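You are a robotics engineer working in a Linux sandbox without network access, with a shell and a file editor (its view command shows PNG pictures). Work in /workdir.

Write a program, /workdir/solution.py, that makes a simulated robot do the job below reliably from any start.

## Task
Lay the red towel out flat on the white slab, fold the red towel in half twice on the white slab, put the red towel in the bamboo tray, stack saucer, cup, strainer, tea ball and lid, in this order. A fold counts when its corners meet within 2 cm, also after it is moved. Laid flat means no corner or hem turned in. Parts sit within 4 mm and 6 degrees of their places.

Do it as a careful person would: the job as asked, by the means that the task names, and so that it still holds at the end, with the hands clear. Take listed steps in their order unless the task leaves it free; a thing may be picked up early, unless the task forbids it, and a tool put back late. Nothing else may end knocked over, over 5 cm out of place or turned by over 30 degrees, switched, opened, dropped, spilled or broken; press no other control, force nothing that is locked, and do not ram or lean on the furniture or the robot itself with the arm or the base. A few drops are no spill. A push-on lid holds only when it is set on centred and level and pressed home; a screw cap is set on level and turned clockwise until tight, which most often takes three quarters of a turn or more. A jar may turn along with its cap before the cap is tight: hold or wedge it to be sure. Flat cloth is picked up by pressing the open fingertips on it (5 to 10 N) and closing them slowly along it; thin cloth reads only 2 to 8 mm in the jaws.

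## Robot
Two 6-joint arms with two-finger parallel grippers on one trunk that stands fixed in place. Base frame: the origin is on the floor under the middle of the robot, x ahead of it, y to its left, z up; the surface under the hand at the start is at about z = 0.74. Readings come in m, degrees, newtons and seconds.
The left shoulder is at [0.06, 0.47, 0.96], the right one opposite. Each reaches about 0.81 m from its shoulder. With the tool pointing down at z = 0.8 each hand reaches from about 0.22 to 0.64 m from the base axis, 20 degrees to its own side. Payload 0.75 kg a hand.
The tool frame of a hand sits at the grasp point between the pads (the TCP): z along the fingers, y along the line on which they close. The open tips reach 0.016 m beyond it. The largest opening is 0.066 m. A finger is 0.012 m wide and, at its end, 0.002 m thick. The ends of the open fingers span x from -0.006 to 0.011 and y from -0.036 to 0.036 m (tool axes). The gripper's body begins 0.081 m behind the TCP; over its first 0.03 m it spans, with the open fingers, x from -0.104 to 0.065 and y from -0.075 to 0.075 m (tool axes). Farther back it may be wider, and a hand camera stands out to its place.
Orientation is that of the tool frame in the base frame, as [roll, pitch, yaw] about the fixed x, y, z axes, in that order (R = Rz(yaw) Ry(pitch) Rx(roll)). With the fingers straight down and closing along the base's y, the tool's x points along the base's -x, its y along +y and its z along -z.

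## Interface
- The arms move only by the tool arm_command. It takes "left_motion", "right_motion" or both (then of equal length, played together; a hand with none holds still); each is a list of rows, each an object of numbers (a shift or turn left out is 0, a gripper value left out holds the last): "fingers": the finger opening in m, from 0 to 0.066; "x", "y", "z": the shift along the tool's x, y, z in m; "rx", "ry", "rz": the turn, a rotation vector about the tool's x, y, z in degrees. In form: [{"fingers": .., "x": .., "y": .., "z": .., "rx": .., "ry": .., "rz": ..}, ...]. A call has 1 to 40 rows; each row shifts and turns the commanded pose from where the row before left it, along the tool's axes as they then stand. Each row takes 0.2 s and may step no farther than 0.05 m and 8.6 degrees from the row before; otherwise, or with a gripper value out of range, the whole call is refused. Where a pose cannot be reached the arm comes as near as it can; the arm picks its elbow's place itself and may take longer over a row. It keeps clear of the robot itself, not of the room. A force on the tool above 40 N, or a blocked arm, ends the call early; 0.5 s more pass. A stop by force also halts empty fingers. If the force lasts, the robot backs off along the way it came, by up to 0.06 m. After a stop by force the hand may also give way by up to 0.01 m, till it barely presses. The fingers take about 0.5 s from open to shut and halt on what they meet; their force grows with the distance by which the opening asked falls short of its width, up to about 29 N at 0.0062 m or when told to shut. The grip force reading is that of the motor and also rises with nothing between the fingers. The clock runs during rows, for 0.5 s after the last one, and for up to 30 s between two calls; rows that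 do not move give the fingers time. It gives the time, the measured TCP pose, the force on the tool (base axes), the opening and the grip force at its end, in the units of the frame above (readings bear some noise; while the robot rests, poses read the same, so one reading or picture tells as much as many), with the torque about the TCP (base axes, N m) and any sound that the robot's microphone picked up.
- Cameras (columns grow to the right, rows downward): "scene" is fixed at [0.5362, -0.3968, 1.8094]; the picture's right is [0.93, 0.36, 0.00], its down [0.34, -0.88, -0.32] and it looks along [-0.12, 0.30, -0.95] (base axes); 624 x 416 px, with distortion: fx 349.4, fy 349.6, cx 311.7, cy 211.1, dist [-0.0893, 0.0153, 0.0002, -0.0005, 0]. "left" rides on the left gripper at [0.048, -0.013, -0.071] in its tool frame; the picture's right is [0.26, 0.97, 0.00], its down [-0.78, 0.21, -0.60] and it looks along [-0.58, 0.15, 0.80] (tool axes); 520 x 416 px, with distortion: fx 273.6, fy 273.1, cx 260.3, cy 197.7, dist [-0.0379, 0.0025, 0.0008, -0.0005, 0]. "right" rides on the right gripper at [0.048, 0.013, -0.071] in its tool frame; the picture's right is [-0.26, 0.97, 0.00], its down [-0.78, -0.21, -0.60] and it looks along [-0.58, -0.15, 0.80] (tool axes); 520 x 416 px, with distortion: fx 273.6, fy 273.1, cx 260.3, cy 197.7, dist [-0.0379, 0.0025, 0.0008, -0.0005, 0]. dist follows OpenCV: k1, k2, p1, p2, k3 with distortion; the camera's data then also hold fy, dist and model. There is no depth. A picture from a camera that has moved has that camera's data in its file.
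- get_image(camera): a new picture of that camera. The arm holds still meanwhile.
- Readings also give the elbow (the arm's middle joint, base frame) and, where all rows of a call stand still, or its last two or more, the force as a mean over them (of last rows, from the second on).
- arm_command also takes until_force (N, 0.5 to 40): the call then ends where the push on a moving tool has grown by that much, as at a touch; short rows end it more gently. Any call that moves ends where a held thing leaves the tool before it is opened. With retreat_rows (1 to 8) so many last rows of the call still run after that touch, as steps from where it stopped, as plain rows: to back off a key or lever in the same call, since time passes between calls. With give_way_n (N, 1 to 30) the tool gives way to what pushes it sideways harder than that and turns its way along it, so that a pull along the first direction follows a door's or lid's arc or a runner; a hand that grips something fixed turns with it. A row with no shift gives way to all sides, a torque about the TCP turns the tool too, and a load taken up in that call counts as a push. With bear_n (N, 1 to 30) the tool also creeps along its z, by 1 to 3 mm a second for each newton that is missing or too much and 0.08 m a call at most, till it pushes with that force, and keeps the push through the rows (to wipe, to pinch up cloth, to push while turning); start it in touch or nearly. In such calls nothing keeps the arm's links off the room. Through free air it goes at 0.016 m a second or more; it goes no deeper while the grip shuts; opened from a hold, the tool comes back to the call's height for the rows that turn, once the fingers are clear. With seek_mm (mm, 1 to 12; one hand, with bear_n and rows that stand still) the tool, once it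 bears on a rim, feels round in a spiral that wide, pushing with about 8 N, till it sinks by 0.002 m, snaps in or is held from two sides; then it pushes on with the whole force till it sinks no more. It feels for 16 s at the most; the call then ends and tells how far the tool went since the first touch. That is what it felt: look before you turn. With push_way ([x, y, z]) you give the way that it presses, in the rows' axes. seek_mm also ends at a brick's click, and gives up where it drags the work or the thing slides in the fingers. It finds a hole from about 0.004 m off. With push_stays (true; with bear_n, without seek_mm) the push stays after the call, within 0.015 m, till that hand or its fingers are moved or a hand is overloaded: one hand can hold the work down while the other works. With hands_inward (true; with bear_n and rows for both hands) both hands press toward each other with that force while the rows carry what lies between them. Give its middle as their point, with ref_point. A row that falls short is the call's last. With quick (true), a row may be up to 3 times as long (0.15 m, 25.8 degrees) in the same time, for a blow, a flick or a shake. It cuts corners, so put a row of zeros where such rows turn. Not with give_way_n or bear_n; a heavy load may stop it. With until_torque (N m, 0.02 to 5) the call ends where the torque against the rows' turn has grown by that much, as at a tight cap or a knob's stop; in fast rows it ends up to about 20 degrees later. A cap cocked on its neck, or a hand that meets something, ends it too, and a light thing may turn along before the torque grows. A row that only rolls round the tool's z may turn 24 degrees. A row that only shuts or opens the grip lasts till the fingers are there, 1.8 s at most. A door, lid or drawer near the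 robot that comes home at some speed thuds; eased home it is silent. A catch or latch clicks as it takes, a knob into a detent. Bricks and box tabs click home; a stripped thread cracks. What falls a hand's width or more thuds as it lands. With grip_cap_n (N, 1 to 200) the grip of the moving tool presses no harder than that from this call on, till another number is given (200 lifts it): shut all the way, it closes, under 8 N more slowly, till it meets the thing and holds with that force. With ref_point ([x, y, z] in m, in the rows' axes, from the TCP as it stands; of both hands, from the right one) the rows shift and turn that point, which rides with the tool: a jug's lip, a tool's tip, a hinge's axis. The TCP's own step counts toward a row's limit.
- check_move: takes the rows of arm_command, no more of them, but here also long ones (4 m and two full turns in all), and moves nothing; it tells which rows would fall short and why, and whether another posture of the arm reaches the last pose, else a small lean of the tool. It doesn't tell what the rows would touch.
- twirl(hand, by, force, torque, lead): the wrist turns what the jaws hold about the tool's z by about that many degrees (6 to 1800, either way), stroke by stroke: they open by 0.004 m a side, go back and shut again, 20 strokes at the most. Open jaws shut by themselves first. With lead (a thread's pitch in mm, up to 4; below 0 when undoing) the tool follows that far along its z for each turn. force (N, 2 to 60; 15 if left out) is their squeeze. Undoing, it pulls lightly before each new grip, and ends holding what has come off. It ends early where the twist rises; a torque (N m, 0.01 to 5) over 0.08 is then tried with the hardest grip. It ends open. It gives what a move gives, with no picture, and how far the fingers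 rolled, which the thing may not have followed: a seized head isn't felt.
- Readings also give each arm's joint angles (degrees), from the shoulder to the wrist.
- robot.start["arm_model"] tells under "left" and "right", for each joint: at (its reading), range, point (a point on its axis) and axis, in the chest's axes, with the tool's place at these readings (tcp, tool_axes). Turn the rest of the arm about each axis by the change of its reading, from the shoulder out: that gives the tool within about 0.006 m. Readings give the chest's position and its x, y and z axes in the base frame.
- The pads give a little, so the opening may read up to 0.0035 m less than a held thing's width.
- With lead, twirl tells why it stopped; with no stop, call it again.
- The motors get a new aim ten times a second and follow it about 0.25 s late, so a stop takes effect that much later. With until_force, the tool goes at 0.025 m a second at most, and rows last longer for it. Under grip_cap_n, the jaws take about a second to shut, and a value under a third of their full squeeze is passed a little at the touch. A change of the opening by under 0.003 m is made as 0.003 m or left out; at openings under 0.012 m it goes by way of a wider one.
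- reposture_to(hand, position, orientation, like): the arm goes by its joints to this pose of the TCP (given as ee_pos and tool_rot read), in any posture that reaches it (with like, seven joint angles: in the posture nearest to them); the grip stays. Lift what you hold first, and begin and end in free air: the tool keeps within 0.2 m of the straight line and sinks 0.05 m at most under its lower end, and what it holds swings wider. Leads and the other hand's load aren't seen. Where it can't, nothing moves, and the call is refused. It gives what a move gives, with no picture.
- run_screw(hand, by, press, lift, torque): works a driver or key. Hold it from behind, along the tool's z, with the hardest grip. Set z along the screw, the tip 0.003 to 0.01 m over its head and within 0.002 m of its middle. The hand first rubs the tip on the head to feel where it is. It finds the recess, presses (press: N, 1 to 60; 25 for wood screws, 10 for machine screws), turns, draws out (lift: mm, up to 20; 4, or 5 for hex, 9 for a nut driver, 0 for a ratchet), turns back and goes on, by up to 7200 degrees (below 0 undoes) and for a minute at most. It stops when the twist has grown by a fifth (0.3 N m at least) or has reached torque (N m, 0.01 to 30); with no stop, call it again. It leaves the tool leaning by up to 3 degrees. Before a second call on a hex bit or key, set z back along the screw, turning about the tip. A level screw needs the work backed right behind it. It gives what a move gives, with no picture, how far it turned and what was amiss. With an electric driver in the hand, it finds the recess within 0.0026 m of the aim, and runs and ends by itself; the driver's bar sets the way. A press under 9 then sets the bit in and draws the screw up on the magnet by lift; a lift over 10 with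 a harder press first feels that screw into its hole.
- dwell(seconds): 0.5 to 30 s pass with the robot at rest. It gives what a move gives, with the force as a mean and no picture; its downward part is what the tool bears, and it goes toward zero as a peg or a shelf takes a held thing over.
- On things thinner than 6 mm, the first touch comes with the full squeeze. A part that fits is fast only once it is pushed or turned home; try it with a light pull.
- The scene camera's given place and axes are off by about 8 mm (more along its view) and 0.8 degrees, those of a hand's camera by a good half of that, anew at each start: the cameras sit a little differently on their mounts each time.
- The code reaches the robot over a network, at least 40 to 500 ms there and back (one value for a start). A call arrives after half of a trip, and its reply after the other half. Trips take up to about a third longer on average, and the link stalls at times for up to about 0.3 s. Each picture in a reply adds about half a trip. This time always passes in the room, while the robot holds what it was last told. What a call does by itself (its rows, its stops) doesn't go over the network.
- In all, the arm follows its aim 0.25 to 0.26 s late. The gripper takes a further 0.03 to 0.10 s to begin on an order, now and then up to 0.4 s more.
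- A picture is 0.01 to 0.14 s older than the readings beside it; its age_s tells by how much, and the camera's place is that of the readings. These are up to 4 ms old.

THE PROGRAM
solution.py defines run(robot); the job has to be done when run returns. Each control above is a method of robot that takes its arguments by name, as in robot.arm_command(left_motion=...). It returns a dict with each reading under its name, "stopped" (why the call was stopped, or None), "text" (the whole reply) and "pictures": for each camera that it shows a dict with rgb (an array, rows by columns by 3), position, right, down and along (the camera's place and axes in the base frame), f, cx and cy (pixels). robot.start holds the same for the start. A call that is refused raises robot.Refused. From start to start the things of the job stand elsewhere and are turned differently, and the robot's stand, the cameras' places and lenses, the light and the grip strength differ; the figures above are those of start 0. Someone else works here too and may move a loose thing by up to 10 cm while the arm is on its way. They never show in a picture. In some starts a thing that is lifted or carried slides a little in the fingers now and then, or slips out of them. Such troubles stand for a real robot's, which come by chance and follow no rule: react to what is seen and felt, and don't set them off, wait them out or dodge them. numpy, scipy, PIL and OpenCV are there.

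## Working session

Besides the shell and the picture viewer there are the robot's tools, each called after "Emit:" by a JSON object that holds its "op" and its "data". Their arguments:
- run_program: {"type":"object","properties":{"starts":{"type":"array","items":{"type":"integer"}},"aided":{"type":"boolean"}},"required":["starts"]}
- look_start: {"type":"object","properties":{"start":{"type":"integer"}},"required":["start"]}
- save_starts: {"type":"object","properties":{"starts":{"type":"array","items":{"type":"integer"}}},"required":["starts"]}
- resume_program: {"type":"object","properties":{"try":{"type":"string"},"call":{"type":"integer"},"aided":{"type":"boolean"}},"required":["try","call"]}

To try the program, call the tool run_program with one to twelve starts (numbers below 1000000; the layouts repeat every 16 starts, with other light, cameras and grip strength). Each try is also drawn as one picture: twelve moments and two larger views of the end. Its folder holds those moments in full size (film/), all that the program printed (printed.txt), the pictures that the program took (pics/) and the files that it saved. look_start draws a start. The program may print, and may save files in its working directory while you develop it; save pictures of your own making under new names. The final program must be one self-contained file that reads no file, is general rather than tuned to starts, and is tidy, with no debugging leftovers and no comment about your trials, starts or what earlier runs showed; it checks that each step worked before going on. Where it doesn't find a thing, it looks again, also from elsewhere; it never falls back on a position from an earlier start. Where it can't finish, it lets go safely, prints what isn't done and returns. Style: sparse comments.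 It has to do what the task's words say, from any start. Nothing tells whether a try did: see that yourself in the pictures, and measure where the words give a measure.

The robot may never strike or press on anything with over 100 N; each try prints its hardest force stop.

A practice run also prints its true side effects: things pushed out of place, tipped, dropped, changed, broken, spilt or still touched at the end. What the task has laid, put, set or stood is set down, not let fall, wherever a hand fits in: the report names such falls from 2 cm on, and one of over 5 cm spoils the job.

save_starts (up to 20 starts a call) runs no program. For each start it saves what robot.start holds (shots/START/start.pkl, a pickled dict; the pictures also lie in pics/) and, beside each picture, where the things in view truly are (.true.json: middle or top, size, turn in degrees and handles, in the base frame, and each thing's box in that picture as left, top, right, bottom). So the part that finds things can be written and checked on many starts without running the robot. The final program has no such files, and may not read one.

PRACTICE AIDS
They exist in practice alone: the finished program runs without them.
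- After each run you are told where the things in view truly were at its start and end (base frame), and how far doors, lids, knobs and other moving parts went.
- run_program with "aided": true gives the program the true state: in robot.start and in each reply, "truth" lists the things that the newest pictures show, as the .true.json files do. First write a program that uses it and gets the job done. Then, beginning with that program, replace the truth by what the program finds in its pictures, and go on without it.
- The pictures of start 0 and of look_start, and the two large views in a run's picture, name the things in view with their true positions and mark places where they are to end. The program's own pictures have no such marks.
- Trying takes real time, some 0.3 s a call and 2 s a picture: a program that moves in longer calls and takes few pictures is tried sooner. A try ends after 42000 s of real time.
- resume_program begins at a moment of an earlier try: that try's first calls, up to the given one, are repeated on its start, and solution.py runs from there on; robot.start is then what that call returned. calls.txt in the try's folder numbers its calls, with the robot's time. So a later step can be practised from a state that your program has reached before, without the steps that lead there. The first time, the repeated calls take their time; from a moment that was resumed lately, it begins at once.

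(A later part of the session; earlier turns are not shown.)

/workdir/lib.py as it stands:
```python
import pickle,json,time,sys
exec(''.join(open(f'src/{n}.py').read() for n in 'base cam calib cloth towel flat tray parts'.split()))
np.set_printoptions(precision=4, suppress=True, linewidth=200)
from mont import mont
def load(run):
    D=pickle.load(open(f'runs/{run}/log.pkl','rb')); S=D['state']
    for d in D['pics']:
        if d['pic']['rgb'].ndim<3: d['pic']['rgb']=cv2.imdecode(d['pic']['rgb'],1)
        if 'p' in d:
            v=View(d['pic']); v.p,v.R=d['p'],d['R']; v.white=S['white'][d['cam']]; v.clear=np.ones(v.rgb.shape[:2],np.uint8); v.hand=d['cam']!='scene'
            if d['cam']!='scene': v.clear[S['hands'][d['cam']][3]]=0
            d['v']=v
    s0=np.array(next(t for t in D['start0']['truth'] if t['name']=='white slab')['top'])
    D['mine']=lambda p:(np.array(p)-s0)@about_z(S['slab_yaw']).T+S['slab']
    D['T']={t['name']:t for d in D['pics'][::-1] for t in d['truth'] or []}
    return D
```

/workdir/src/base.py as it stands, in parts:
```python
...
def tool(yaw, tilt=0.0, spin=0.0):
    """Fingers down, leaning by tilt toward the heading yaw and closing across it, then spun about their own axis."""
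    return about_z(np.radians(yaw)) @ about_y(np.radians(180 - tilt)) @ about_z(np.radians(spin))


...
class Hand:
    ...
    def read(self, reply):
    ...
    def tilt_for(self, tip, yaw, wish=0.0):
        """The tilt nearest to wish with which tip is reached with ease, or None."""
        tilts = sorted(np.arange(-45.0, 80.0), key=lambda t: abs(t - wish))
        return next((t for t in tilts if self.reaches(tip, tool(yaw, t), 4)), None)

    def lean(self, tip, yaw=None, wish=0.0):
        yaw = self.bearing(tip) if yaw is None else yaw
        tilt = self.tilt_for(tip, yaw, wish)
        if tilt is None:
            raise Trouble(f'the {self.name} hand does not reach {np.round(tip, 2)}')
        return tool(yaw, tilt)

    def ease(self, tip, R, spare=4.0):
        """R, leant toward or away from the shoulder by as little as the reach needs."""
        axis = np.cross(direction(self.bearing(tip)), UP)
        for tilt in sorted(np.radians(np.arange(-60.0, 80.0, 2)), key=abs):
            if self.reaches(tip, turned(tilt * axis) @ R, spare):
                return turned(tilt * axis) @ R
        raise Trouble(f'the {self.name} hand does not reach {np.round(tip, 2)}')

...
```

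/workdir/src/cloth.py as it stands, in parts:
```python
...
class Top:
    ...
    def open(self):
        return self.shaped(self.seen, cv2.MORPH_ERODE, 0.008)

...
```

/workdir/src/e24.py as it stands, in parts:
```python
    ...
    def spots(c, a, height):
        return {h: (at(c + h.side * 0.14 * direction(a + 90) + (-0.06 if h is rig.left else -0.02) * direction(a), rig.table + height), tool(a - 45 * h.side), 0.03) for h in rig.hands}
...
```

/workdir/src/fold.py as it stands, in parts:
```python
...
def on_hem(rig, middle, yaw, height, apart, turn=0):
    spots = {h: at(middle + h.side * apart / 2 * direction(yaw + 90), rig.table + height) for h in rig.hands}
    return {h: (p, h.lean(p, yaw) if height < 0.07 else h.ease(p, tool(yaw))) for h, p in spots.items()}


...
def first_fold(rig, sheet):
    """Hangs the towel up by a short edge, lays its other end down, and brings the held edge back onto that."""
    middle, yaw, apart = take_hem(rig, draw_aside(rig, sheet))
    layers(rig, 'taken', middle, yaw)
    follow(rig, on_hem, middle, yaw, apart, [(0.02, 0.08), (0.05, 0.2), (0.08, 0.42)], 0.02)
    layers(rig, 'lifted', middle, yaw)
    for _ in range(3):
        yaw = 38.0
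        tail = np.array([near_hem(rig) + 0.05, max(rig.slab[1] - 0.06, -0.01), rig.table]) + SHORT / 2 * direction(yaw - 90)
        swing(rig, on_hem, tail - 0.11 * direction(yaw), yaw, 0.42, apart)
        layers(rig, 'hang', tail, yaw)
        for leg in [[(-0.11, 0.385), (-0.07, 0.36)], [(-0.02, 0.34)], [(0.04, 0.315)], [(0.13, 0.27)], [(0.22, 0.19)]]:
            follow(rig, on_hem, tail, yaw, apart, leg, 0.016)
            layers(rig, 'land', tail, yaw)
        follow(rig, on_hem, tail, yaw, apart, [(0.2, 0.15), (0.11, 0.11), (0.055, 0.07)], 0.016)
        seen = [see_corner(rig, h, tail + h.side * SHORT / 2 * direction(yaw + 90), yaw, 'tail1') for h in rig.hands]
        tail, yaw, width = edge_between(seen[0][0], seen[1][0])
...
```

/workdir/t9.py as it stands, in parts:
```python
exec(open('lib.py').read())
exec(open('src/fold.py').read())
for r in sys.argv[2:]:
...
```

```bash
cd /workdir && cat src/cloth.py src/dev.py src/e45.py src/e46.py dry.py mk.sh sum.sh
```

```text
# ---------------------------------------------------------------- seeing the towel

LONG, SHORT = 0.39, 0.27


def redness(rgb):
    r, g, b = np.moveaxis(rgb, -1, 0)
    return (r - g - 1.35 * np.maximum(g - b, 0)) / (r + 0.08)


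class Top:
    """What a view shows of a level square, as seen from above: rows run along x, columns along y."""

    def __init__(self, view, centre, half, step):
        self.view, self.step, self.origin = view, step, np.asarray(centre, float) - [half, half, 0]
        n = int(2 * half / step)
        pixels = view.pixels(self.places(np.stack(np.meshgrid(np.arange(n), np.arange(n)), -1))).astype(np.float32)
        self.rgb = cv2.remap(view.rgb, pixels, None, cv2.INTER_LINEAR).astype(np.float32) / view.white
        self.seen = cv2.remap(view.clear, pixels, None, cv2.INTER_NEAREST) > 0

    @cached_property
    def open(self):
        return self.shaped(self.seen, cv2.MORPH_ERODE, 0.008)

    @cached_property
    def red(self):
        return redness(self.rgb)

    @cached_property
    def cloth(self):
        pink = self.shaped((self.red > 0.075) & (self.rgb[..., 0] - self.rgb[..., 1] > 0.03) & self.seen, cv2.MORPH_OPEN, 0.002)
        red = self.shaped(pink & (self.red > 0.3), cv2.MORPH_OPEN, 0.004)
        return ndimage.binary_fill_holes(ndimage.binary_propagation(red, mask=self.shaped(pink, cv2.MORPH_CLOSE, 0.012)))

    @cached_property
    def points(self):
        return self.places(np.argwhere(self.cloth)[:, ::-1])

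    @cached_property
    def rim(self):
        """Points of the cloth's outline where it is in plain view."""
        return np.concatenate([line[self.value(self.open, line) > 0.99] for line in self.outlines()] + [np.zeros((0, 3))])

    def shaped(self, mask, how, width):
        n = int(width / self.step) | 1
        disc = cv2.getStructuringElement(cv2.MORPH_ELLIPSE, (n, n))
        return cv2.morphologyEx(mask.astype(np.uint8), how, disc, borderType=cv2.BORDER_CONSTANT, borderValue=0) > 0

    def places(self, pixels):
        pixels = np.asarray(pixels, float)
        return self.origin + self.step * np.stack([pixels[..., 1], pixels[..., 0], 0 * pixels[..., 0]], -1)

    def pixels(self, places):
        return (np.asarray(places, float) - self.origin)[..., 1::-1] / self.step

    def value(self, image, places):
        return sample(image.astype(np.float32), self.pixels(places))

    def outlines(self):
        """Of each piece of cloth, counter-clockwise, a point a millimetre."""
        for line in cv2.findContours(self.cloth.astype(np.uint8), cv2.RETR_EXTERNAL, cv2.CHAIN_APPROX_NONE)[0]:
            if cv2.contourArea(line) * self.step ** 2 > 5e-4:
                line = self.places(ndimage.gaussian_filter1d(line[:, 0].astype(float), 0.8, axis=0, mode='wrap'))
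                line = np.r_[line, line[:1]]
                way = np.r_[0, np.cumsum(np.linalg.norm(np.diff(line, axis=0), axis=1))]
                yield np.array([np.interp(np.arange(0, way[-1], 0.001), way, k) for k in line.T]).T

    def grain(self, places):
        """Heading of the stripes there, up to a quarter turn, and how clear it is."""
        smooth = cv2.GaussianBlur(self.red, (0, 0), 0.0008 / self.step)
        slope = self.value(cv2.Sobel(smooth, -1, 0, 1), places) + 1j * self.value(cv2.Sobel(smooth, -1, 1, 0), places)
        total = np.sum(slope ** 4 / (np.abs(slope) ** 2 + 1e-9))
        return np.degrees(np.angle(total)) / 4, abs(total) / (np.sum(np.abs(slope) ** 2) + 1e-9)


def angles_of(line, span):
    """The inner angle at each point of an outline, between the points that many before and after it."""
    ahead, behind = np.roll(line, -span, 0) - line, np.roll(line, span, 0) - line
    return np.degrees(np.arctan2(np.cross(ahead, behind)[:, 2], np.sum(ahead * behind, 1))) % 360


def straight(points):
    """Middle and direction of the line through the points, and how far they stray from it."""
    middle = points.mean(0)
    way = np.linalg.svd(points - middle)[2][0]
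    way *= np.sign(way @ (points[-1] - points[0]))
    return middle, way, float(np.sqrt(np.mean(np.cross(points - middle, way)[:, 2] ** 2)))


class Corner:
    """Where two straight edges of the outline meet. flaw is under 1 for a corner of the towel; ear is how much of its tip is missing."""

    def __init__(self, top, line, k):
        legs = [line[(k + s * np.arange(16, 46)) % len(line)] for s in (1, -1)]
        legs = [leg[top.value(top.open, leg) > 0.99] for leg in legs]
        self.flaw, self.point = np.inf, line[k]
        if min(map(len, legs)) < 12:
            return
        (p, a, bent_a), (q, b, bent_b) = map(straight, legs)
        self.point = p + a * np.cross(q - p, b)[2] / (np.cross(a, b)[2] + 1e-9)
        self.edges, self.inward = (a, b), unit(a + b)
        self.ear = float(np.linalg.norm(line - self.point, axis=1).min())
        steps = np.arange(0.008, 0.05, 0.001)
        inside = self.point + steps[:, None, None] * a + steps[:, None] * b
        grain, clear = top.grain(inside[top.value(top.cloth & top.open, inside) > 0.99])
        self.flaws = np.array([abs(np.degrees(np.arccos(np.clip(a @ b, -1, 1))) - 90) / 20, max(bent_a, bent_b) / 0.002, self.ear / 0.022,
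                               abs(wrap(grain - heading(self.inward) - 45, 90)) / 14, (1 - clear) / 0.7])
        self.flaw = float(self.flaws.max() + 0.1 * self.flaws.sum()) / 1.3


def find_corners(top):
    found = []
    for line in top.outlines():
        angle = angles_of(line, 28)
        peaks = (angle < 135) & (angle == ndimage.minimum_filter1d(angle, 35, mode='wrap')) & (top.value(top.open, line) > 0.99)
        found += [Corner(top, line, k) for k in np.nonzero(peaks)[0]]
    return sorted((c for c in found if c.flaw < 3), key=lambda c: c.flaw)


def box_of(top):
    """Corners of the least rectangle round the cloth, counter-clockwise."""
    box = np.array([at(p, top.origin[2]) for p in cv2.boxPoints(cv2.minAreaRect(top.points[:, :2].astype(np.float32)))])
    return box if np.cross(box[1] - box[0], box[2] - box[1])[2] > 0 else box[::-1]


class Sheet:
    """The cloth as a four-cornered shape of this size (across, along the heading about yaw).

    Corners run counter-clockwise from the far left one, and each side follows its corner."""

    def __init__(self, top, size=(LONG, SHORT), yaw=0.0):
        line, box = max(top.outlines(), key=len), box_of(top)
        self.share = len(top.points) * top.step ** 2 / np.prod(size)
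        self.yaw = yaw + wrap(heading(box[1] - box[0]) - yaw, 90)
        ends = [int(np.argmax(line @ direction(self.yaw + turn))) for turn in (45, 135, 225, 315)]
        sides = [np.roll(line, -a, 0)[:(b - a) % len(line) + 1] - line[a] for a, b in zip(ends, np.roll(ends, -1))]
        self.corners, self.angles = line[ends], ndimage.minimum_filter1d(angles_of(line, 20), 9, mode='wrap')[ends]
        self.lack = np.tile(size[::-1], 2) - [np.linalg.norm(side[-1]) for side in sides]
        self.dents = np.array([np.abs(np.cross(side, unit(side[-1]))[:, 2]).max() for side in sides])
        print('   sheet %.3f yaw %.0f' % (self.share, self.yaw), self.angles.round(), (self.lack * 1000).round(), (self.dents * 1000).round())


def fit_corner(top, guess, yaw, side, reach=0.1):
    """The right angle near guess at the left (side 1) or right end of an edge from which the cloth lies toward about yaw.

    Gives its point, that heading, and how much of its legs is seen."""
    spots = top.rim[np.linalg.norm(top.rim - guess, axis=1) < 0.2] - guess
    steps = np.arange(-0.06, 0.06, 0.001)
    best = (0.0, guess, yaw)
    for a in yaw + np.arange(-26, 27, 2):
        axes = np.array([direction(a), direction(a - 90 * side)])
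        s, t = (spots @ axes.T).T
        ds, dt = s - steps[:, None], t - steps[:, None]
        near = [np.clip(1 - np.abs(d) / 0.003, 0, 1) for d in (ds, dt)]
        rear, flank = near[0] @ between(dt, 0, reach).T, between(ds, 0, 0.045) @ near[1].T
        beyond = between(ds, -0.03, -0.004) @ between(dt, -0.02, 0.04).T + between(ds, -0.004, 0.03) @ between(dt, -0.02, -0.004).T
        score = np.sqrt(rear * flank) - 0.5 * beyond
        i, j = np.unravel_index(score.argmax(), score.shape)
        if score[i, j] > best[0]:
            best = (score[i, j], at(guess + np.array([steps[i], steps[j]]) @ axes, guess[2]), a)
    return best[1], best[2], best[0]


def between(values, low, high):
    return ((values > low) & (values < high)).astype(float)

import pickle
np.set_printoptions(precision=4, suppress=True, linewidth=200)
LOG, MOVES = [], []
def truth(rig, name='red towel', reply=None):
    for t in (reply or rig.last).get('truth') or []:
        if t['name'] == name: return t
_look = Rig.look
def look(self, hand=None, tag=''):
    v = _look(self, hand); LOG[-1].update(p=v.p, R=v.R, tag=tag, table=self.table); return v
Rig.look = look
_picture = Rig.picture
def picture(self, cam, tag=''):
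    pic = _picture(self, cam)
    LOG.append(dict(tag=tag, cam=cam, pic=dict(pic, rgb=cv2.imencode('.jpg', pic['rgb'], [cv2.IMWRITE_JPEG_QUALITY, 93, cv2.IMWRITE_JPEG_SAMPLING_FACTOR, cv2.IMWRITE_JPEG_SAMPLING_FACTOR_444])[1]), truth=self.seen.get('truth'), q={h.name: h.q.copy() for h in self.hands}, gap={h.name: h.gap for h in self.hands}, off={h.name: h.offset.copy() for h in self.hands}, clock=self.last['clock'], call=len(MOVES)))
    return pic
Rig.picture = picture
_send = Rig.send
def send(self, tracks, **o):
    n = len(next(iter(tracks.values())))
    least = min(space(*(h.balls(*h.forward((tracks[h][k][0] if h in tracks else h.q) + h.offset), (tracks[h][k][1] if h in tracks else None) or h.gap) for h in self.hands)) for k in range(n - 1, -1, -2))
    if least < 0.012: print('!! hands %.0f mm apart' % (least * 1000), self.last['clock'])
    ok = _send(self, tracks, **o)
    MOVES.append({h.name: dict(aim=h.aim.copy(), goal=h.goal[0], order=h.order.copy(), q=h.q.copy(), F=h.force.copy(), gap=h.gap, moved=h in tracks, tip=h.tip) for h in self.hands} | dict(ok=ok, stopped=self.last['stopped'], clock=self.last['clock'], text=self.last['text'], n=len(next(iter(tracks.values()))), o=o))
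    if not ok and not o.get('until_force') and 'held thing' not in str(self.last['stopped']): print('!! call not played', self.last['clock'], self.last['stopped'], [l for l in self.last['text'].split('\n') if 'short' in l])
    return ok
Rig.send = send
def state(rig, tag, h=None):
    s = '%-8s t=%.0f ' % (tag, rig.last['clock'])
    for k in ([h] if h else rig.hands):
        s += '%s %s gap %.4f F %s | ' % (k.name[0], k.tip, k.gap, k.force)
    print(s)
def towel(rig, tag, show=True):
    rig.look(None, tag)
    t = truth(rig, reply=rig.seen)
    if t and show: print('  towel', tag, t['own_corners'], t['lies_open'], t['top_z'], {k: v for k, v in t.items() if k not in ('name', 'centre', 'corners', 'own_corners', 'lies_open', 'top_z', 'box')} or '')
    return t
def save(**extra):
    pickle.dump(dict(pics=LOG, moves=MOVES, **extra), open('log.pkl', 'wb'))

def mine(rig, p):
    s = np.array(truth(rig, 'white slab', rig.start0)['top'])
    return (np.array(p) - s) @ about_z(rig.slab_yaw).T + rig.slab
def corners_now(rig, tag, show=True):
    t = towel(rig, tag, False); c = mine(rig, t['own_corners'])
    if show: print('  towel', tag, (c * 1000).round().astype(int).tolist(), t['lies_open'], t['top_z'])
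    return c
def keep(rig):
    return dict(border=rig.border, table=rig.table, slab=rig.slab, slab_yaw=rig.slab_yaw, scene=rig.scene, hands={h.name: (h.offset, h.shift, h.mount, h.fingers) for h in rig.hands},
                white={h.name if h else 'scene': w for h, w in rig.white.items()})
def resume(rig, run):
    if len(run) == 3:
        import glob
        key = lambda st: np.round(st['pictures']['scene']['position'] if 'scene' in st.get('pictures', {}) else rig.robot.get_image(camera='scene')['pictures']['scene']['position'], 4).tolist()
        me = key({})
        run = next(d.split('/')[-2] for d in glob.glob(f'/workdir/runs/{run}_start*/log.pkl') if key(pickle.load(open(d, 'rb'))['start0']) == me)
    S = pickle.load(open(f'/workdir/runs/{run}/log.pkl', 'rb'))
    rig.start0 = S.get('start0', S['start']); S = S['state']
    rig.table, rig.slab, rig.slab_yaw, rig.scene = S['table'], S['slab'], S['slab_yaw'], S['scene']
    rig.white = {None: S['white']['scene']}; rig.border = S.get('border') or rig.slab[1] + 0.24
    for h in rig.hands:
        h.offset, h.shift, h.mount, h.fingers = S['hands'][h.name]; rig.white[h] = S['white'][h.name]

def run(robot):
    dog = threading.Timer(float(open('/workdir/dog.txt').read()), lambda: (save(start=robot.start, start0=rig.start0, state=keep(rig)), os._exit(3))); dog.daemon = True; dog.start()
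    rig = Rig(robot); rig.start0 = robot.start
    try: job(rig)
    except Trouble as e: print('TROUBLE', e)
    finally: save(start=robot.start, start0=rig.start0, state=keep(rig))

def variant():
    lines = open('/workdir/variant.txt').read().strip().split('\n')
    open('/workdir/variant.txt', 'w').write('\n'.join(lines[1:]) + '\n')
    print('VARIANT', lines[0]); return eval(lines[0])
def spreadof(rig, tag):
    t = towel(rig, tag, False); c = mine(rig, t['own_corners'])
    d = max(dist(a, b) for a in c for b in c)
    print('  %s spread %.0f' % (tag, d * 1000), ((c - at(c.mean(0), rig.table)) * 1000).round().astype(int).tolist(), 'at', c.mean(0)[:2].round(3), t['lies_open'], t['top_z'])
    return c, mine(rig, t['corners'])
def press_open(rig, hands, to=0.064, force=3):
    down = {h: h.aim for h in hands}
    rig.send({h: [(h.pushing(-force * UP), o) for o in np.linspace(0, to, int(to / 0.008) + 1)] for h in hands}, free=False)
    for h in hands: h.aim = down[h]
    rig.go({h: (h.goal[0] + 0.05 * UP,) for h in hands}, step=0.015)
def audit(rig, path, gap=0.01):
    L, R = rig.hands
    print('  audit', [('' if all(h.reaches(*p[h][:2], 1) for h in p) else 'X', round(space(*(h.balls(*p[h][:2], gap) for h in rig.hands)) * 1000),
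          round(min((b[0][:, 2] - b[1])[:14].min() - rig.table for b in (h.balls(*p[h][:2], gap) for h in rig.hands)) * 1000)) for p in path])
    return path
def true_tray(rig):
    rig.look(None, 'tray'); t = truth(rig, 'towel tray', rig.seen)
    return at(mine(rig, t['top']), rig.table), wrap(t['yaw'] + 90 + np.degrees(rig.slab_yaw), 180)
def off_truth(rig, part, foot, axis):
    t = truth(rig, {'saucer': 'green saucer', 'cup': 'green tea cup', 'strainer': 'tea strainer', 'tea ball': 'pressed tea ball', 'lid': 'green cup lid'}[part.name], rig.seen)
    return '' if not t else 'T%s t%d' % (((foot + axis * part.height / 2 - mine(rig, t['centre'])) * 1000).round(1), t['tilt'])
def tea_report(rig):
    T = {t['name']: t for d in LOG for t in d['truth'] or []}
    c = [np.array(T[n]['centre']) for n in ('green saucer', 'green tea cup', 'tea strainer', 'pressed tea ball', 'green cup lid')]
    print('TEA', [('%.1f' % (dist(c[a], c[b]) * 1000), '%.0f' % ((c[a][2] - c[b][2]) * 1000)) for a, b in ((1, 0), (2, 1), (3, 2), (4, 2))], rig.last['clock'])
import builtins, io
_out = open('mine.txt', 'w')
def print(*a, **k):
    builtins.print(*a, **k, file=_out); _out.flush()
    if str(a[0]).startswith(('TEA', 'TROUBLE', 'RESULT')): builtins.print(*a, **k)
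def tell(rig, tag):
    t = truth(rig, reply=rig.seen)
    if t: print('  [%s t=%.0f]' % (tag, rig.last['clock']), ((mine(rig, t['own_corners']) - rig.table * UP) * 1000).round().astype(int).tolist(), 'open', t['lies_open'], 'top', t['top_z'])
    return t

def from_corner(rig, p):
    t = truth(rig, reply=rig.seen)
    if not t: return ''
    d = np.linalg.norm(mine(rig, t['own_corners']) - p, axis=1); return 'T c%d %.0f' % (d.argmin(), d.min() * 1000)
def held_corners(rig):
    if not rig.robot.start.get('truth'): return ''
    rig.look(None, 'taut'); return [from_corner(rig, h.tip) for h in rig.hands]
import threading, os
def layers(rig, tag, origin, yaw, fresh=True):
    if not rig.robot.start.get('truth') and not rig.seen.get('truth'): return
    if fresh: rig.look(None, tag)
    t = truth(rig, reply=rig.seen)
    if not t: return print('  ', tag, 'hidden')
    c = mine(rig, t['own_corners']); A = np.array([direction(yaw), direction(yaw + 90), UP]).T
    f = lambda p: ((p - at(origin, rig.table)) @ A * 1000).round().astype(int).tolist()
    d = lambda a, b: round(np.linalg.norm(c[a] - c[b]) * 1000)
    print(tag, 't=%.0f' % rig.last['clock'], 'pairs', d(0, 1), d(2, 3), 'cross', d(0, 3), d(1, 2), 'all', max(d(a, b) for a in range(4) for b in range(4)), f(c), *(['hands', f(rig.left.tip), f(rig.right.tip), rig.left.gap, rig.right.gap] if fresh else []))
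def close_look(rig, tag, middle, yaw, width):
    spots = {h: at(middle + 0.015 * direction(yaw) + h.side * max(width / 2, 0.1) * direction(yaw + 90), rig.table + 0.09) for h in rig.hands}
    rig.go({h: (h.goal[0], h.ease(h.goal[0], tool(yaw)), OPEN) for h in rig.hands}, turn=7)
    rig.go({h: (p, h.ease(p, tool(yaw)), OPEN) for h, p in spots.items()}, rest=1)
    for h in rig.hands: rig.look(h, tag)

def job(rig):
    survey(rig); park(rig)
    home = slide_tray(rig, (np.array([nearest_x(rig) + 0.182, min(-0.45, rig.slab[1] - 0.43), rig.table]), 0.0), 0.02)
    for _ in range(3):
        try:
            if rig.last['clock'] > 620: return print('RESULT out of time')
            sheet = flatten(rig); break
        except Slip: print('  flatten failed')
    else: return print('RESULT not flat')
    t = truth(rig, reply=rig.seen); print('RESULT flat', t['lies_open'], t['top_z'], rig.last['clock'])
    try: stow(rig, second_fold(rig, first_fold(rig, sheet)))
    except Slip:
        import traceback; print('RESULT slip', traceback.format_exc().split('\n')[3:-2:2]); return
    slide_tray(rig, home, 0.012); park(rig); layers(rig, 'RESULT end', home[0], home[1] - 90)

def job(rig):
    resume(rig, '087')
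    sheet = Sheet(stand_back(rig, 'laid'))
    try: stow(rig, second_fold(rig, first_fold(rig, sheet)))
    except Slip:
        import traceback; print('RESULT slip', [l.split(', ', 1)[1] for l in traceback.format_exc().split('\n') if 'File' in l][1:])
import pickle,sys,traceback,types
exec(''.join(open(f'src/{n}.py').read() for n in 'base cam calib cloth towel flat tray fold'.split()))
import builtins
P=builtins.print
def print(*a,**k): pass
layers=close_look=from_corner=held_corners=tell=truth=lambda *a,**k: ''
start=pickle.load(open('shots/0/start.pkl','rb'))
W={}
def send(self,tracks,free=True,gain=1,**o):
    st=[f for f in traceback.extract_stack() if f.name not in('send','go','draw','<module>','follow','settle')]
    key='/'.join('%s:%d'%(f.name,f.lineno) for f in st[-2:]); w=W.setdefault(key,[1,99,1,1,0])
    for steps in zip(*tracks.values()):
        for h,(q,g) in zip(tracks,steps):
            h.q=h.aim=h.order=h.slack=q
            if g is not None: h.gap=max(g,0.002)
        B=[h.balls(*h.pose,h.gap) for h in self.hands]
        w[0]=min(w[0],space(*B)); w[1]=min([w[1]]+[np.degrees(min((h.q-LOW).min(),(HIGH-h.q).min())) for h in tracks])
        for c,r in B:
            w[2]=min(w[2],(np.hypot(np.maximum(c[:,0]-0.185,0),np.maximum(c[:,2]-0.833,0))-r).min()); w[3]=min(w[3],(c[:,2]-r)[np.r_[:14,22]].min()-0.74)
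        w[4]=max([w[4]]+[np.degrees(np.arccos(-h.pose[1][2,2])) for h in tracks])
    return True
Rig.send=send
Rig.fingers=lambda s,hs,o,**k:[setattr(h,'gap',o) for h in hs]
def fake(c,yaw,size):
    return types.SimpleNamespace(corners=np.array([at(c,0.74)+a*size[1]/2*direction(yaw)+b*size[0]/2*direction(yaw+90) for a,b in((1,1),(-1,1),(-1,-1),(1,-1))]),yaw=yaw,share=1,lack=np.zeros(4))
NOW={}
def see_corner(rig,h,guess,yaw,tag=''):
    if tag=='over2': yaw-=DY
    NOW[h]=(guess,yaw); return guess,yaw,30
_slide=slide
def slide(rig,a,b,s): NOW['slid']=b; _slide(rig,a,b,s)
def stand_back(rig,tag=''): park(rig); return tag
def Sheet(tag,size=(LONG,SHORT),yaw=0):
    if tag in('slid','laid'): return fake(*NOW['slid'],size)
    p,yaw=NOW[rig.right]; return fake(p+size[1]/2*direction(yaw)+size[0]/2*direction(yaw+90),yaw,size)
Rig.look=lambda *a:None
def Top(v,c,*a): return types.SimpleNamespace(rim=np.array([c]*30))
find_corners=lambda t:[]
find_tray=lambda rig:(np.array([nearest_x(rig) + 0.182, min(-0.45, rig.slab[1] - 0.43), rig.table]), 0.0)
for sx,sy,b,DY in ((0.448,-0.02,0.24,10),(0.448,0.03,0.145,0),(0.448,0.08,0.2,-8),(0.498,-0.07,0.23,10),(0.498,0.03,0.24,0)):
    rig=Rig(types.SimpleNamespace(start=start)); rig.slab=np.array([sx,sy,0.74]); rig.border=sy+b; park(rig); W.clear(); P('==',sx,sy,b)
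    s=fake([near_hem(rig)+0.135,lane(rig)],0,(LONG,SHORT))
    try:
        for k in range(4): sweep(rig,s,k); park(rig)
        turned_in(rig,s); park(rig); square_up(rig,s,0,0); park(rig)
        for h in rig.hands: h.gap=0.002
        lay_out(rig); park(rig)
        stow(rig,second_fold(rig,first_fold(rig,s)))
    except (Trouble,Slip): P(traceback.format_exc()[-400:])
    for k,w in W.items():
        if w[0]<0.012 or w[1]<0.3 or w[2]<0.012 or w[3]<0.02 or w[4]>50: P('  %-42s apart %.0f joint %.1f stand %.0f low %.0f tilt %.0f'%(k,w[0]*1e3,w[1],w[2]*1e3,w[3]*1e3,w[4]))
#!/bin/bash
cd /workdir; f=""; for n in "$@"; do f="$f src/$n.py"; done; cat $f > solution.py; python3 -m py_compile solution.py && date
#!/bin/bash
# sum.sh run [starts]: one line per start
r=$1; shift
for d in $(if [ $# -gt 0 ]; then for s in "$@"; do echo /workdir/runs/${r}_start$s; done; else ls -d /workdir/runs/${r}_start* | sort -V; fi); do echo "== ${d##*start}: $(grep -E "  end |taut|SLIP|!!|swept|pinch|reach|\[state|\[laid|\[slid|failed|   corner [0-9]" $d/mine.txt | grep -v "^  \[taut" | sed -E 's/array//g; s/ t=[0-9]+\] \[\[.*\]\] open//; s/ top .*//; s/end \[[^]]*\] T( c. [0-9]+).*/E\1/; s/pinch (.)[^t]*t.*tilt ([0-9]+).*gap 0\.0([0-9.]*).*/\1\2g\3/; s/SLIP.*/SLIP/; s/T c/c/g; s/swept ([0-9]).*/S\1/; s/\[laid//; s/corner ([0-9]) \[\(([0-9.]+).*/k\1:\2/; s/corner ([0-9]) \[\]/k\1:-/' | cut -c1-40 | tr -d "'\n" | tr -s ' ')"; done
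```

```bash
cd /workdir && python3 - <<'E'
import re
s=open('src/fold.py').read()
s=s.replace("""    return {h: (p, h.lean(p, yaw) if height < 0.07 else h.ease(p, tool(yaw))) for h, p in spots.items()}
""","""    tilts = {h: height < 0.07 and h.tilt_for(p, yaw) or 0 for h, p in spots.items()}
    return {h: (p, h.ease(p, tool(yaw, tilts[h]), 1.5)) for h, p in spots.items()}
""")
s=s.replace("max(rig.slab[1] - 0.06, -0.01), rig.table])","0.02, rig.table])")
open('src/fold.py','w').write(s)
E
python3 dry.py; cat zz.py raw.py
```

```text
== 0.448 -0.02 0.24
  sweep:1051                                 apart 54 joint 3.1 stand 33 low 16 tilt 20
  sweep:1052                                 apart 47 joint 4.3 stand 14 low 16 tilt 6
== 0.448 0.03 0.145
  sweep:1050                                 apart 32 joint 0.0 stand 39 low 44 tilt 25
  sweep:1051                                 apart 61 joint 1.7 stand 31 low 14 tilt 20
  sweep:1052                                 apart 54 joint 4.1 stand 13 low 14 tilt 14
== 0.448 0.08 0.2
  sweep:1051                                 apart 57 joint 2.0 stand 34 low 17 tilt 19
  sweep:1052                                 apart 51 joint 4.6 stand 15 low 17 tilt 2
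  stow:1330/take_spine:1319                  apart 554 joint 0.3 stand 187 low 54 tilt 22
== 0.498 -0.07 0.23
  sweep:1051                                 apart 65 joint 2.5 stand 64 low 9 tilt 20
  sweep:1052                                 apart 63 joint 4.4 stand 51 low 9 tilt 25
  first_fold:1240                            apart 16 joint 4.5 stand 94 low 69 tilt 52
  first_fold:1245/swing:1222                 apart 34 joint 2.4 stand 303 low 425 tilt 51
  first_fold:1248                            apart 63 joint 3.6 stand 219 low 187 tilt 54
  first_fold:1250                            apart 31 joint 4.0 stand 201 low 140 tilt 51
== 0.498 0.03 0.24
  sweep:1051                                 apart 62 joint 3.0 stand 70 low 15 tilt 19
  sweep:1052                                 apart 55 joint 4.1 stand 54 low 15 tilt 7
  first_fold:1240                            apart 16 joint 4.5 stand 94 low 69 tilt 52
  first_fold:1245/swing:1222                 apart 34 joint 2.4 stand 303 low 425 tilt 51
  first_fold:1248                            apart 63 joint 3.6 stand 219 low 187 tilt 54
  first_fold:1250                            apart 31 joint 4.0 stand 201 low 140 tilt 51
exec(open('lib.py').read())
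# zz.py run:i,j ... : big top views centred on the towel
import os
ims=[];lab=[]
for a in sys.argv[1:]:
    r,ks=a.split(':');D=load(r)
    for k in ks.split(','):
        for i in ([int(k)] if k.lstrip('-').isdigit() else [i for i,d in enumerate(D['pics']) if d['tag']==k and d['cam']=='scene']):
            d=D['pics'][i];t=next(t for t in d['truth'] if t['name']=='red towel')
            top=Top(d['v'],at(D['mine'](t['centre']),D['state']['table']+0.001),float(os.environ.get('H',0.23)),float(os.environ.get('ST',0.0011)))
            im=np.ascontiguousarray(np.clip(top.rgb*225,0,255).astype(np.uint8)[...,::-1])
            for c in D['mine'](t['own_corners']): cv2.circle(im,tuple(int(v) for v in top.pixels(c)),3,(0,255,0),1)
            n=len(im);cut=float(os.environ.get('CUT',0.13));ims.append(im[::-1,::-1][int(n*cut):int(n*(1-cut))]);lab.append('%s #%d %s %.2f'%(r[:3]+r[9:].join('s '),i,d['tag'],t['lies_open']))
mont(ims,'v/m.png',int(os.environ.get('C',3)),1,labels=lab)
import pickle,sys,os,cv2
from mont import mont
# raw.py run:tag,tag|i ... : raw pictures
ims=[];lab=[];W=int(os.environ.get('W',380))
for a in sys.argv[1:]:
    r,ks=a.split(':');D=pickle.load(open(f'runs/{r}/log.pkl','rb'))
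    for k in ks.split(','):
        for i in ([int(k)] if k.lstrip('-').isdigit() else [i for i,d in enumerate(D['pics']) if d['tag']==k and d['cam']!='scene']):
            d=D['pics'][i];im=d['pic']['rgb']
            if im.ndim<3: im=cv2.imdecode(im,1)
            im=im[...,::-1] if d['cam']=='scene' else im[::-1,::-1,::-1]
            ims.append(cv2.resize(im,(W,W*4//5),interpolation=cv2.INTER_AREA));lab.append('%s #%d %s'%(r[:3]+r[9:].join('s '),i,d['tag']))
mont(ims,'v/m.png',int(os.environ.get('C',4)),1,labels=lab)/workdir/dry.py:20: RuntimeWarning: invalid value encountered in arccos
  w[4]=max([w[4]]+[np.degrees(np.arccos(-h.pose[1][2,2])) for h in tracks])
```

```bash
cd /workdir && ./mk.sh base cam calib cloth dev towel flat tray fold e46
```

```text
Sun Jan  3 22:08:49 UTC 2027
```

Emit:
{"op": "resume_program", "data": {"try": "087_start0", "call": 98, "aided": true}}

```text
start 0: the program ran to its end; ended at 261 s after 56 calls; force stops 1, the hardest at 40 N; side effects: towel tray was pushed out of place; picture: runs/088_start0/film.png
truly, at the start (base frame, m): red towel middle [0.526, 0.111, 0.76], its own corners [[0.582, 0.207, 0.742], [0.473, 0.121, 0.741], [0.503, -0.007, 0.741], [0.597, 0.148, 0.744]], 25% lying open; white slab top [0.448, -0.02, 0.74], turned -90.0 degrees; towel tray top [0.464, -0.36, 0.746], turned -104.0 degrees; green saucer middle [0.318, 0.258, 0.757], turned -25.0 degrees; green tea cup middle [0.421, 0.372, 0.783], turned -90.0 degrees; tea strainer middle [0.634, 0.316, 0.761], turned 72.0 degrees; pressed tea ball middle [0.535, 0.277, 0.762], turned -91.0 degrees; green cup lid middle [0.309, 0.372, 0.766], turned 86.0 degrees; tea board middle [0.423, 0.325, 0.747], turned -90.0 degrees
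truly, at the end (base frame, m): red towel middle [0.512, -0.031, 0.743], its own corners [[0.344, 0.016, 0.746], [0.355, -0.022, 0.743], [0.565, -0.196, 0.741], [0.544, -0.158, 0.743]], 52% lying open; white slab top [0.448, -0.02, 0.74], turned -90.0 degrees; towel tray top [0.425, -0.448, 0.746], turned -90.0 degrees; green saucer middle [0.318, 0.258, 0.757], turned -25.0 degrees; green tea cup middle [0.421, 0.372, 0.783], turned -90.0 degrees; tea strainer middle [0.634, 0.316, 0.761], turned 72.0 degrees; pressed tea ball middle [0.535, 0.277, 0.762], turned -91.0 degrees; green cup lid middle [0.309, 0.372, 0.766], turned 86.0 degrees; bamboo tray middle [0.425, -0.448, 0.751], turned -90.0 degrees; tea board middle [0.423, 0.325, 0.747], turned -90.0 degrees
RESULT fold1 t=260 pairs 40 43 cross 265 273 all 306 [[16, 159, 6], [-6, 126, 3], [1, -147, 1], [16, -106, 3]]
RESULT slip ['line 1401, in first_fold']
```

```bash
cd /workdir && cat runs/088_start0/mine.txt; H=0.3 ST=0.0014 C=4 CUT=0.05 python3 zz.py 088_start0:taken,lifted,hang,land,tail,down,fold1; cp v/m.png v/a.png; W=420 python3 raw.py 088_start0:tail1,over1,down1,fold1
```

```text
  [laid t=178] [[551, 155, 5], [536, -236, 1], [270, -236, 2], [287, 141, 20]] open 0.96 top 0.76
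   border 0.236
   sheet 0.999 yaw -2 [ 99. 104. 101. 108.] [ 7. 10.  7.  1.] [3. 6. 8. 4.]
  [slid t=191] [[554, 103, 5], [540, -286, 1], [271, -289, 2], [286, 96, 21]] open 0.99 top 0.761
   border 0.236
   sheet 1.024 yaw -2 [103. 105.  98.  98.] [ 4.  2. -1.  0.] [ 4.  4. 10.  4.]
    corner left [552. 103.] yaw -90 legs 54
    corner right [281.  99.] yaw -88 legs 41
  pinch left [0.51   0.0906] tilt 3 down [ 1.  -0.8  1.3] shut [-7.2 -8.7  2.5] gap 0.0034 t 210.2
  pinch right [0.323  0.0879] tilt 9 down [0.4 2.6 2.7] shut [18.1 -6.4  2.7] gap 0.0029 t 210.2
taken t=210 pairs 379 377 cross 203 268 all 454 [[8, 111, 8], [387, 111, 1], [374, -157, 2], [3, -92, 4]] hands [21, 86, 2] [19, -75, 3] 0.0034 0.0029
!! call not played 215.1 stopped in row 21 (right hand): the force on the tool passed its limit at 40 N (the readings are from after the stop) (hand on the other arm); the commanded pose is now the measured one []
!! hands 2 mm apart 215.1
lifted t=220 pairs 338 331 cross 195 237 all 419 [[87, 110, 416], [103, 105, 78], [121, -131, 75], [65, -82, 398]] hands [93, 80, 417] [85, -79, 417] 0.0022 0.0022
hang t=226 pairs 346 313 cross 160 260 all 388 [[-109, 71, 392], [-83, 80, 47], [-93, -176, 93], [-116, -88, 393]] hands [-104, 87, 414] [-109, -77, 415] 0.0022 0.0024
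land t=229 pairs 328 315 cross 163 257 all 387 [[-68, 79, 329], [-62, 87, 1], [-41, -167, 31], [-75, -85, 333]] hands [-63, 89, 353] [-67, -74, 355] 0.0022 0.0024
land t=231 pairs 307 317 cross 165 253 all 383 [[-23, 81, 306], [-58, 86, 1], [16, -157, 9], [-28, -84, 314]] hands [-17, 90, 331] [-20, -72, 335] 0.0022 0.0024
land t=233 pairs 288 293 cross 167 239 all 362 [[38, 85, 283], [-31, 91, 3], [22, -142, 1], [39, -82, 287]] hands [44, 91, 308] [43, -70, 310] 0.0022 0.0024
land t=236 pairs 265 270 cross 168 268 all 360 [[126, 87, 239], [4, 91, 3], [53, -173, 1], [133, -81, 242]] hands [133, 90, 265] [134, -70, 265] 0.0022 0.0024
land t=238 pairs 255 252 cross 172 268 all 345 [[208, 94, 157], [6, 91, 3], [54, -173, 1], [226, -77, 159]] hands [217, 94, 182] [221, -66, 180] 0.0022 0.0024
    tail1 left [362.  -3.] yaw 50 legs 10
    tail1 right [ 562. -192.] yaw 50 legs 33
tail t=242 pairs 57 98 cross 182 268 all 275 [[27, 137, 46], [-9, 136, 3], [-1, -132, 1], [4, -43, 41]] hands [40, 127, 65] [15, -32, 61] 0.0022 0.0024
    over1 left [355. -10.] yaw 47 legs 44
    over1 right [ 562. -191.] yaw 51 legs 39
down t=248 pairs 33 47 cross 194 268 all 268 [[3, 102, 8], [-1, 134, 3], [2, -134, 1], [21, -91, 3]] hands [17, 86, 3] [22, -74, 4] 0.0022 0.0024
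   opened left [13.9 -7.2  9.6] 0.065
   opened right [-20.1  43.7   8.3] 0.0646
  [fold1 t=260] [[349, 16, 6], [360, -22, 3], [570, -196, 1], [549, -158, 3]] open 0.52 top 0.765
   border 0.236
   sheet 1.077 yaw 50 [107. 108. 106. 118.] [ 22. -32.  23. -11.] [12. 21.  5. 12.]
RESULT fold1 t=260 pairs 40 43 cross 265 273 all 306 [[16, 159, 6], [-6, 126, 3], [1, -147, 1], [16, -106, 3]]
RESULT slip ['line 1401, in first_fold']
```

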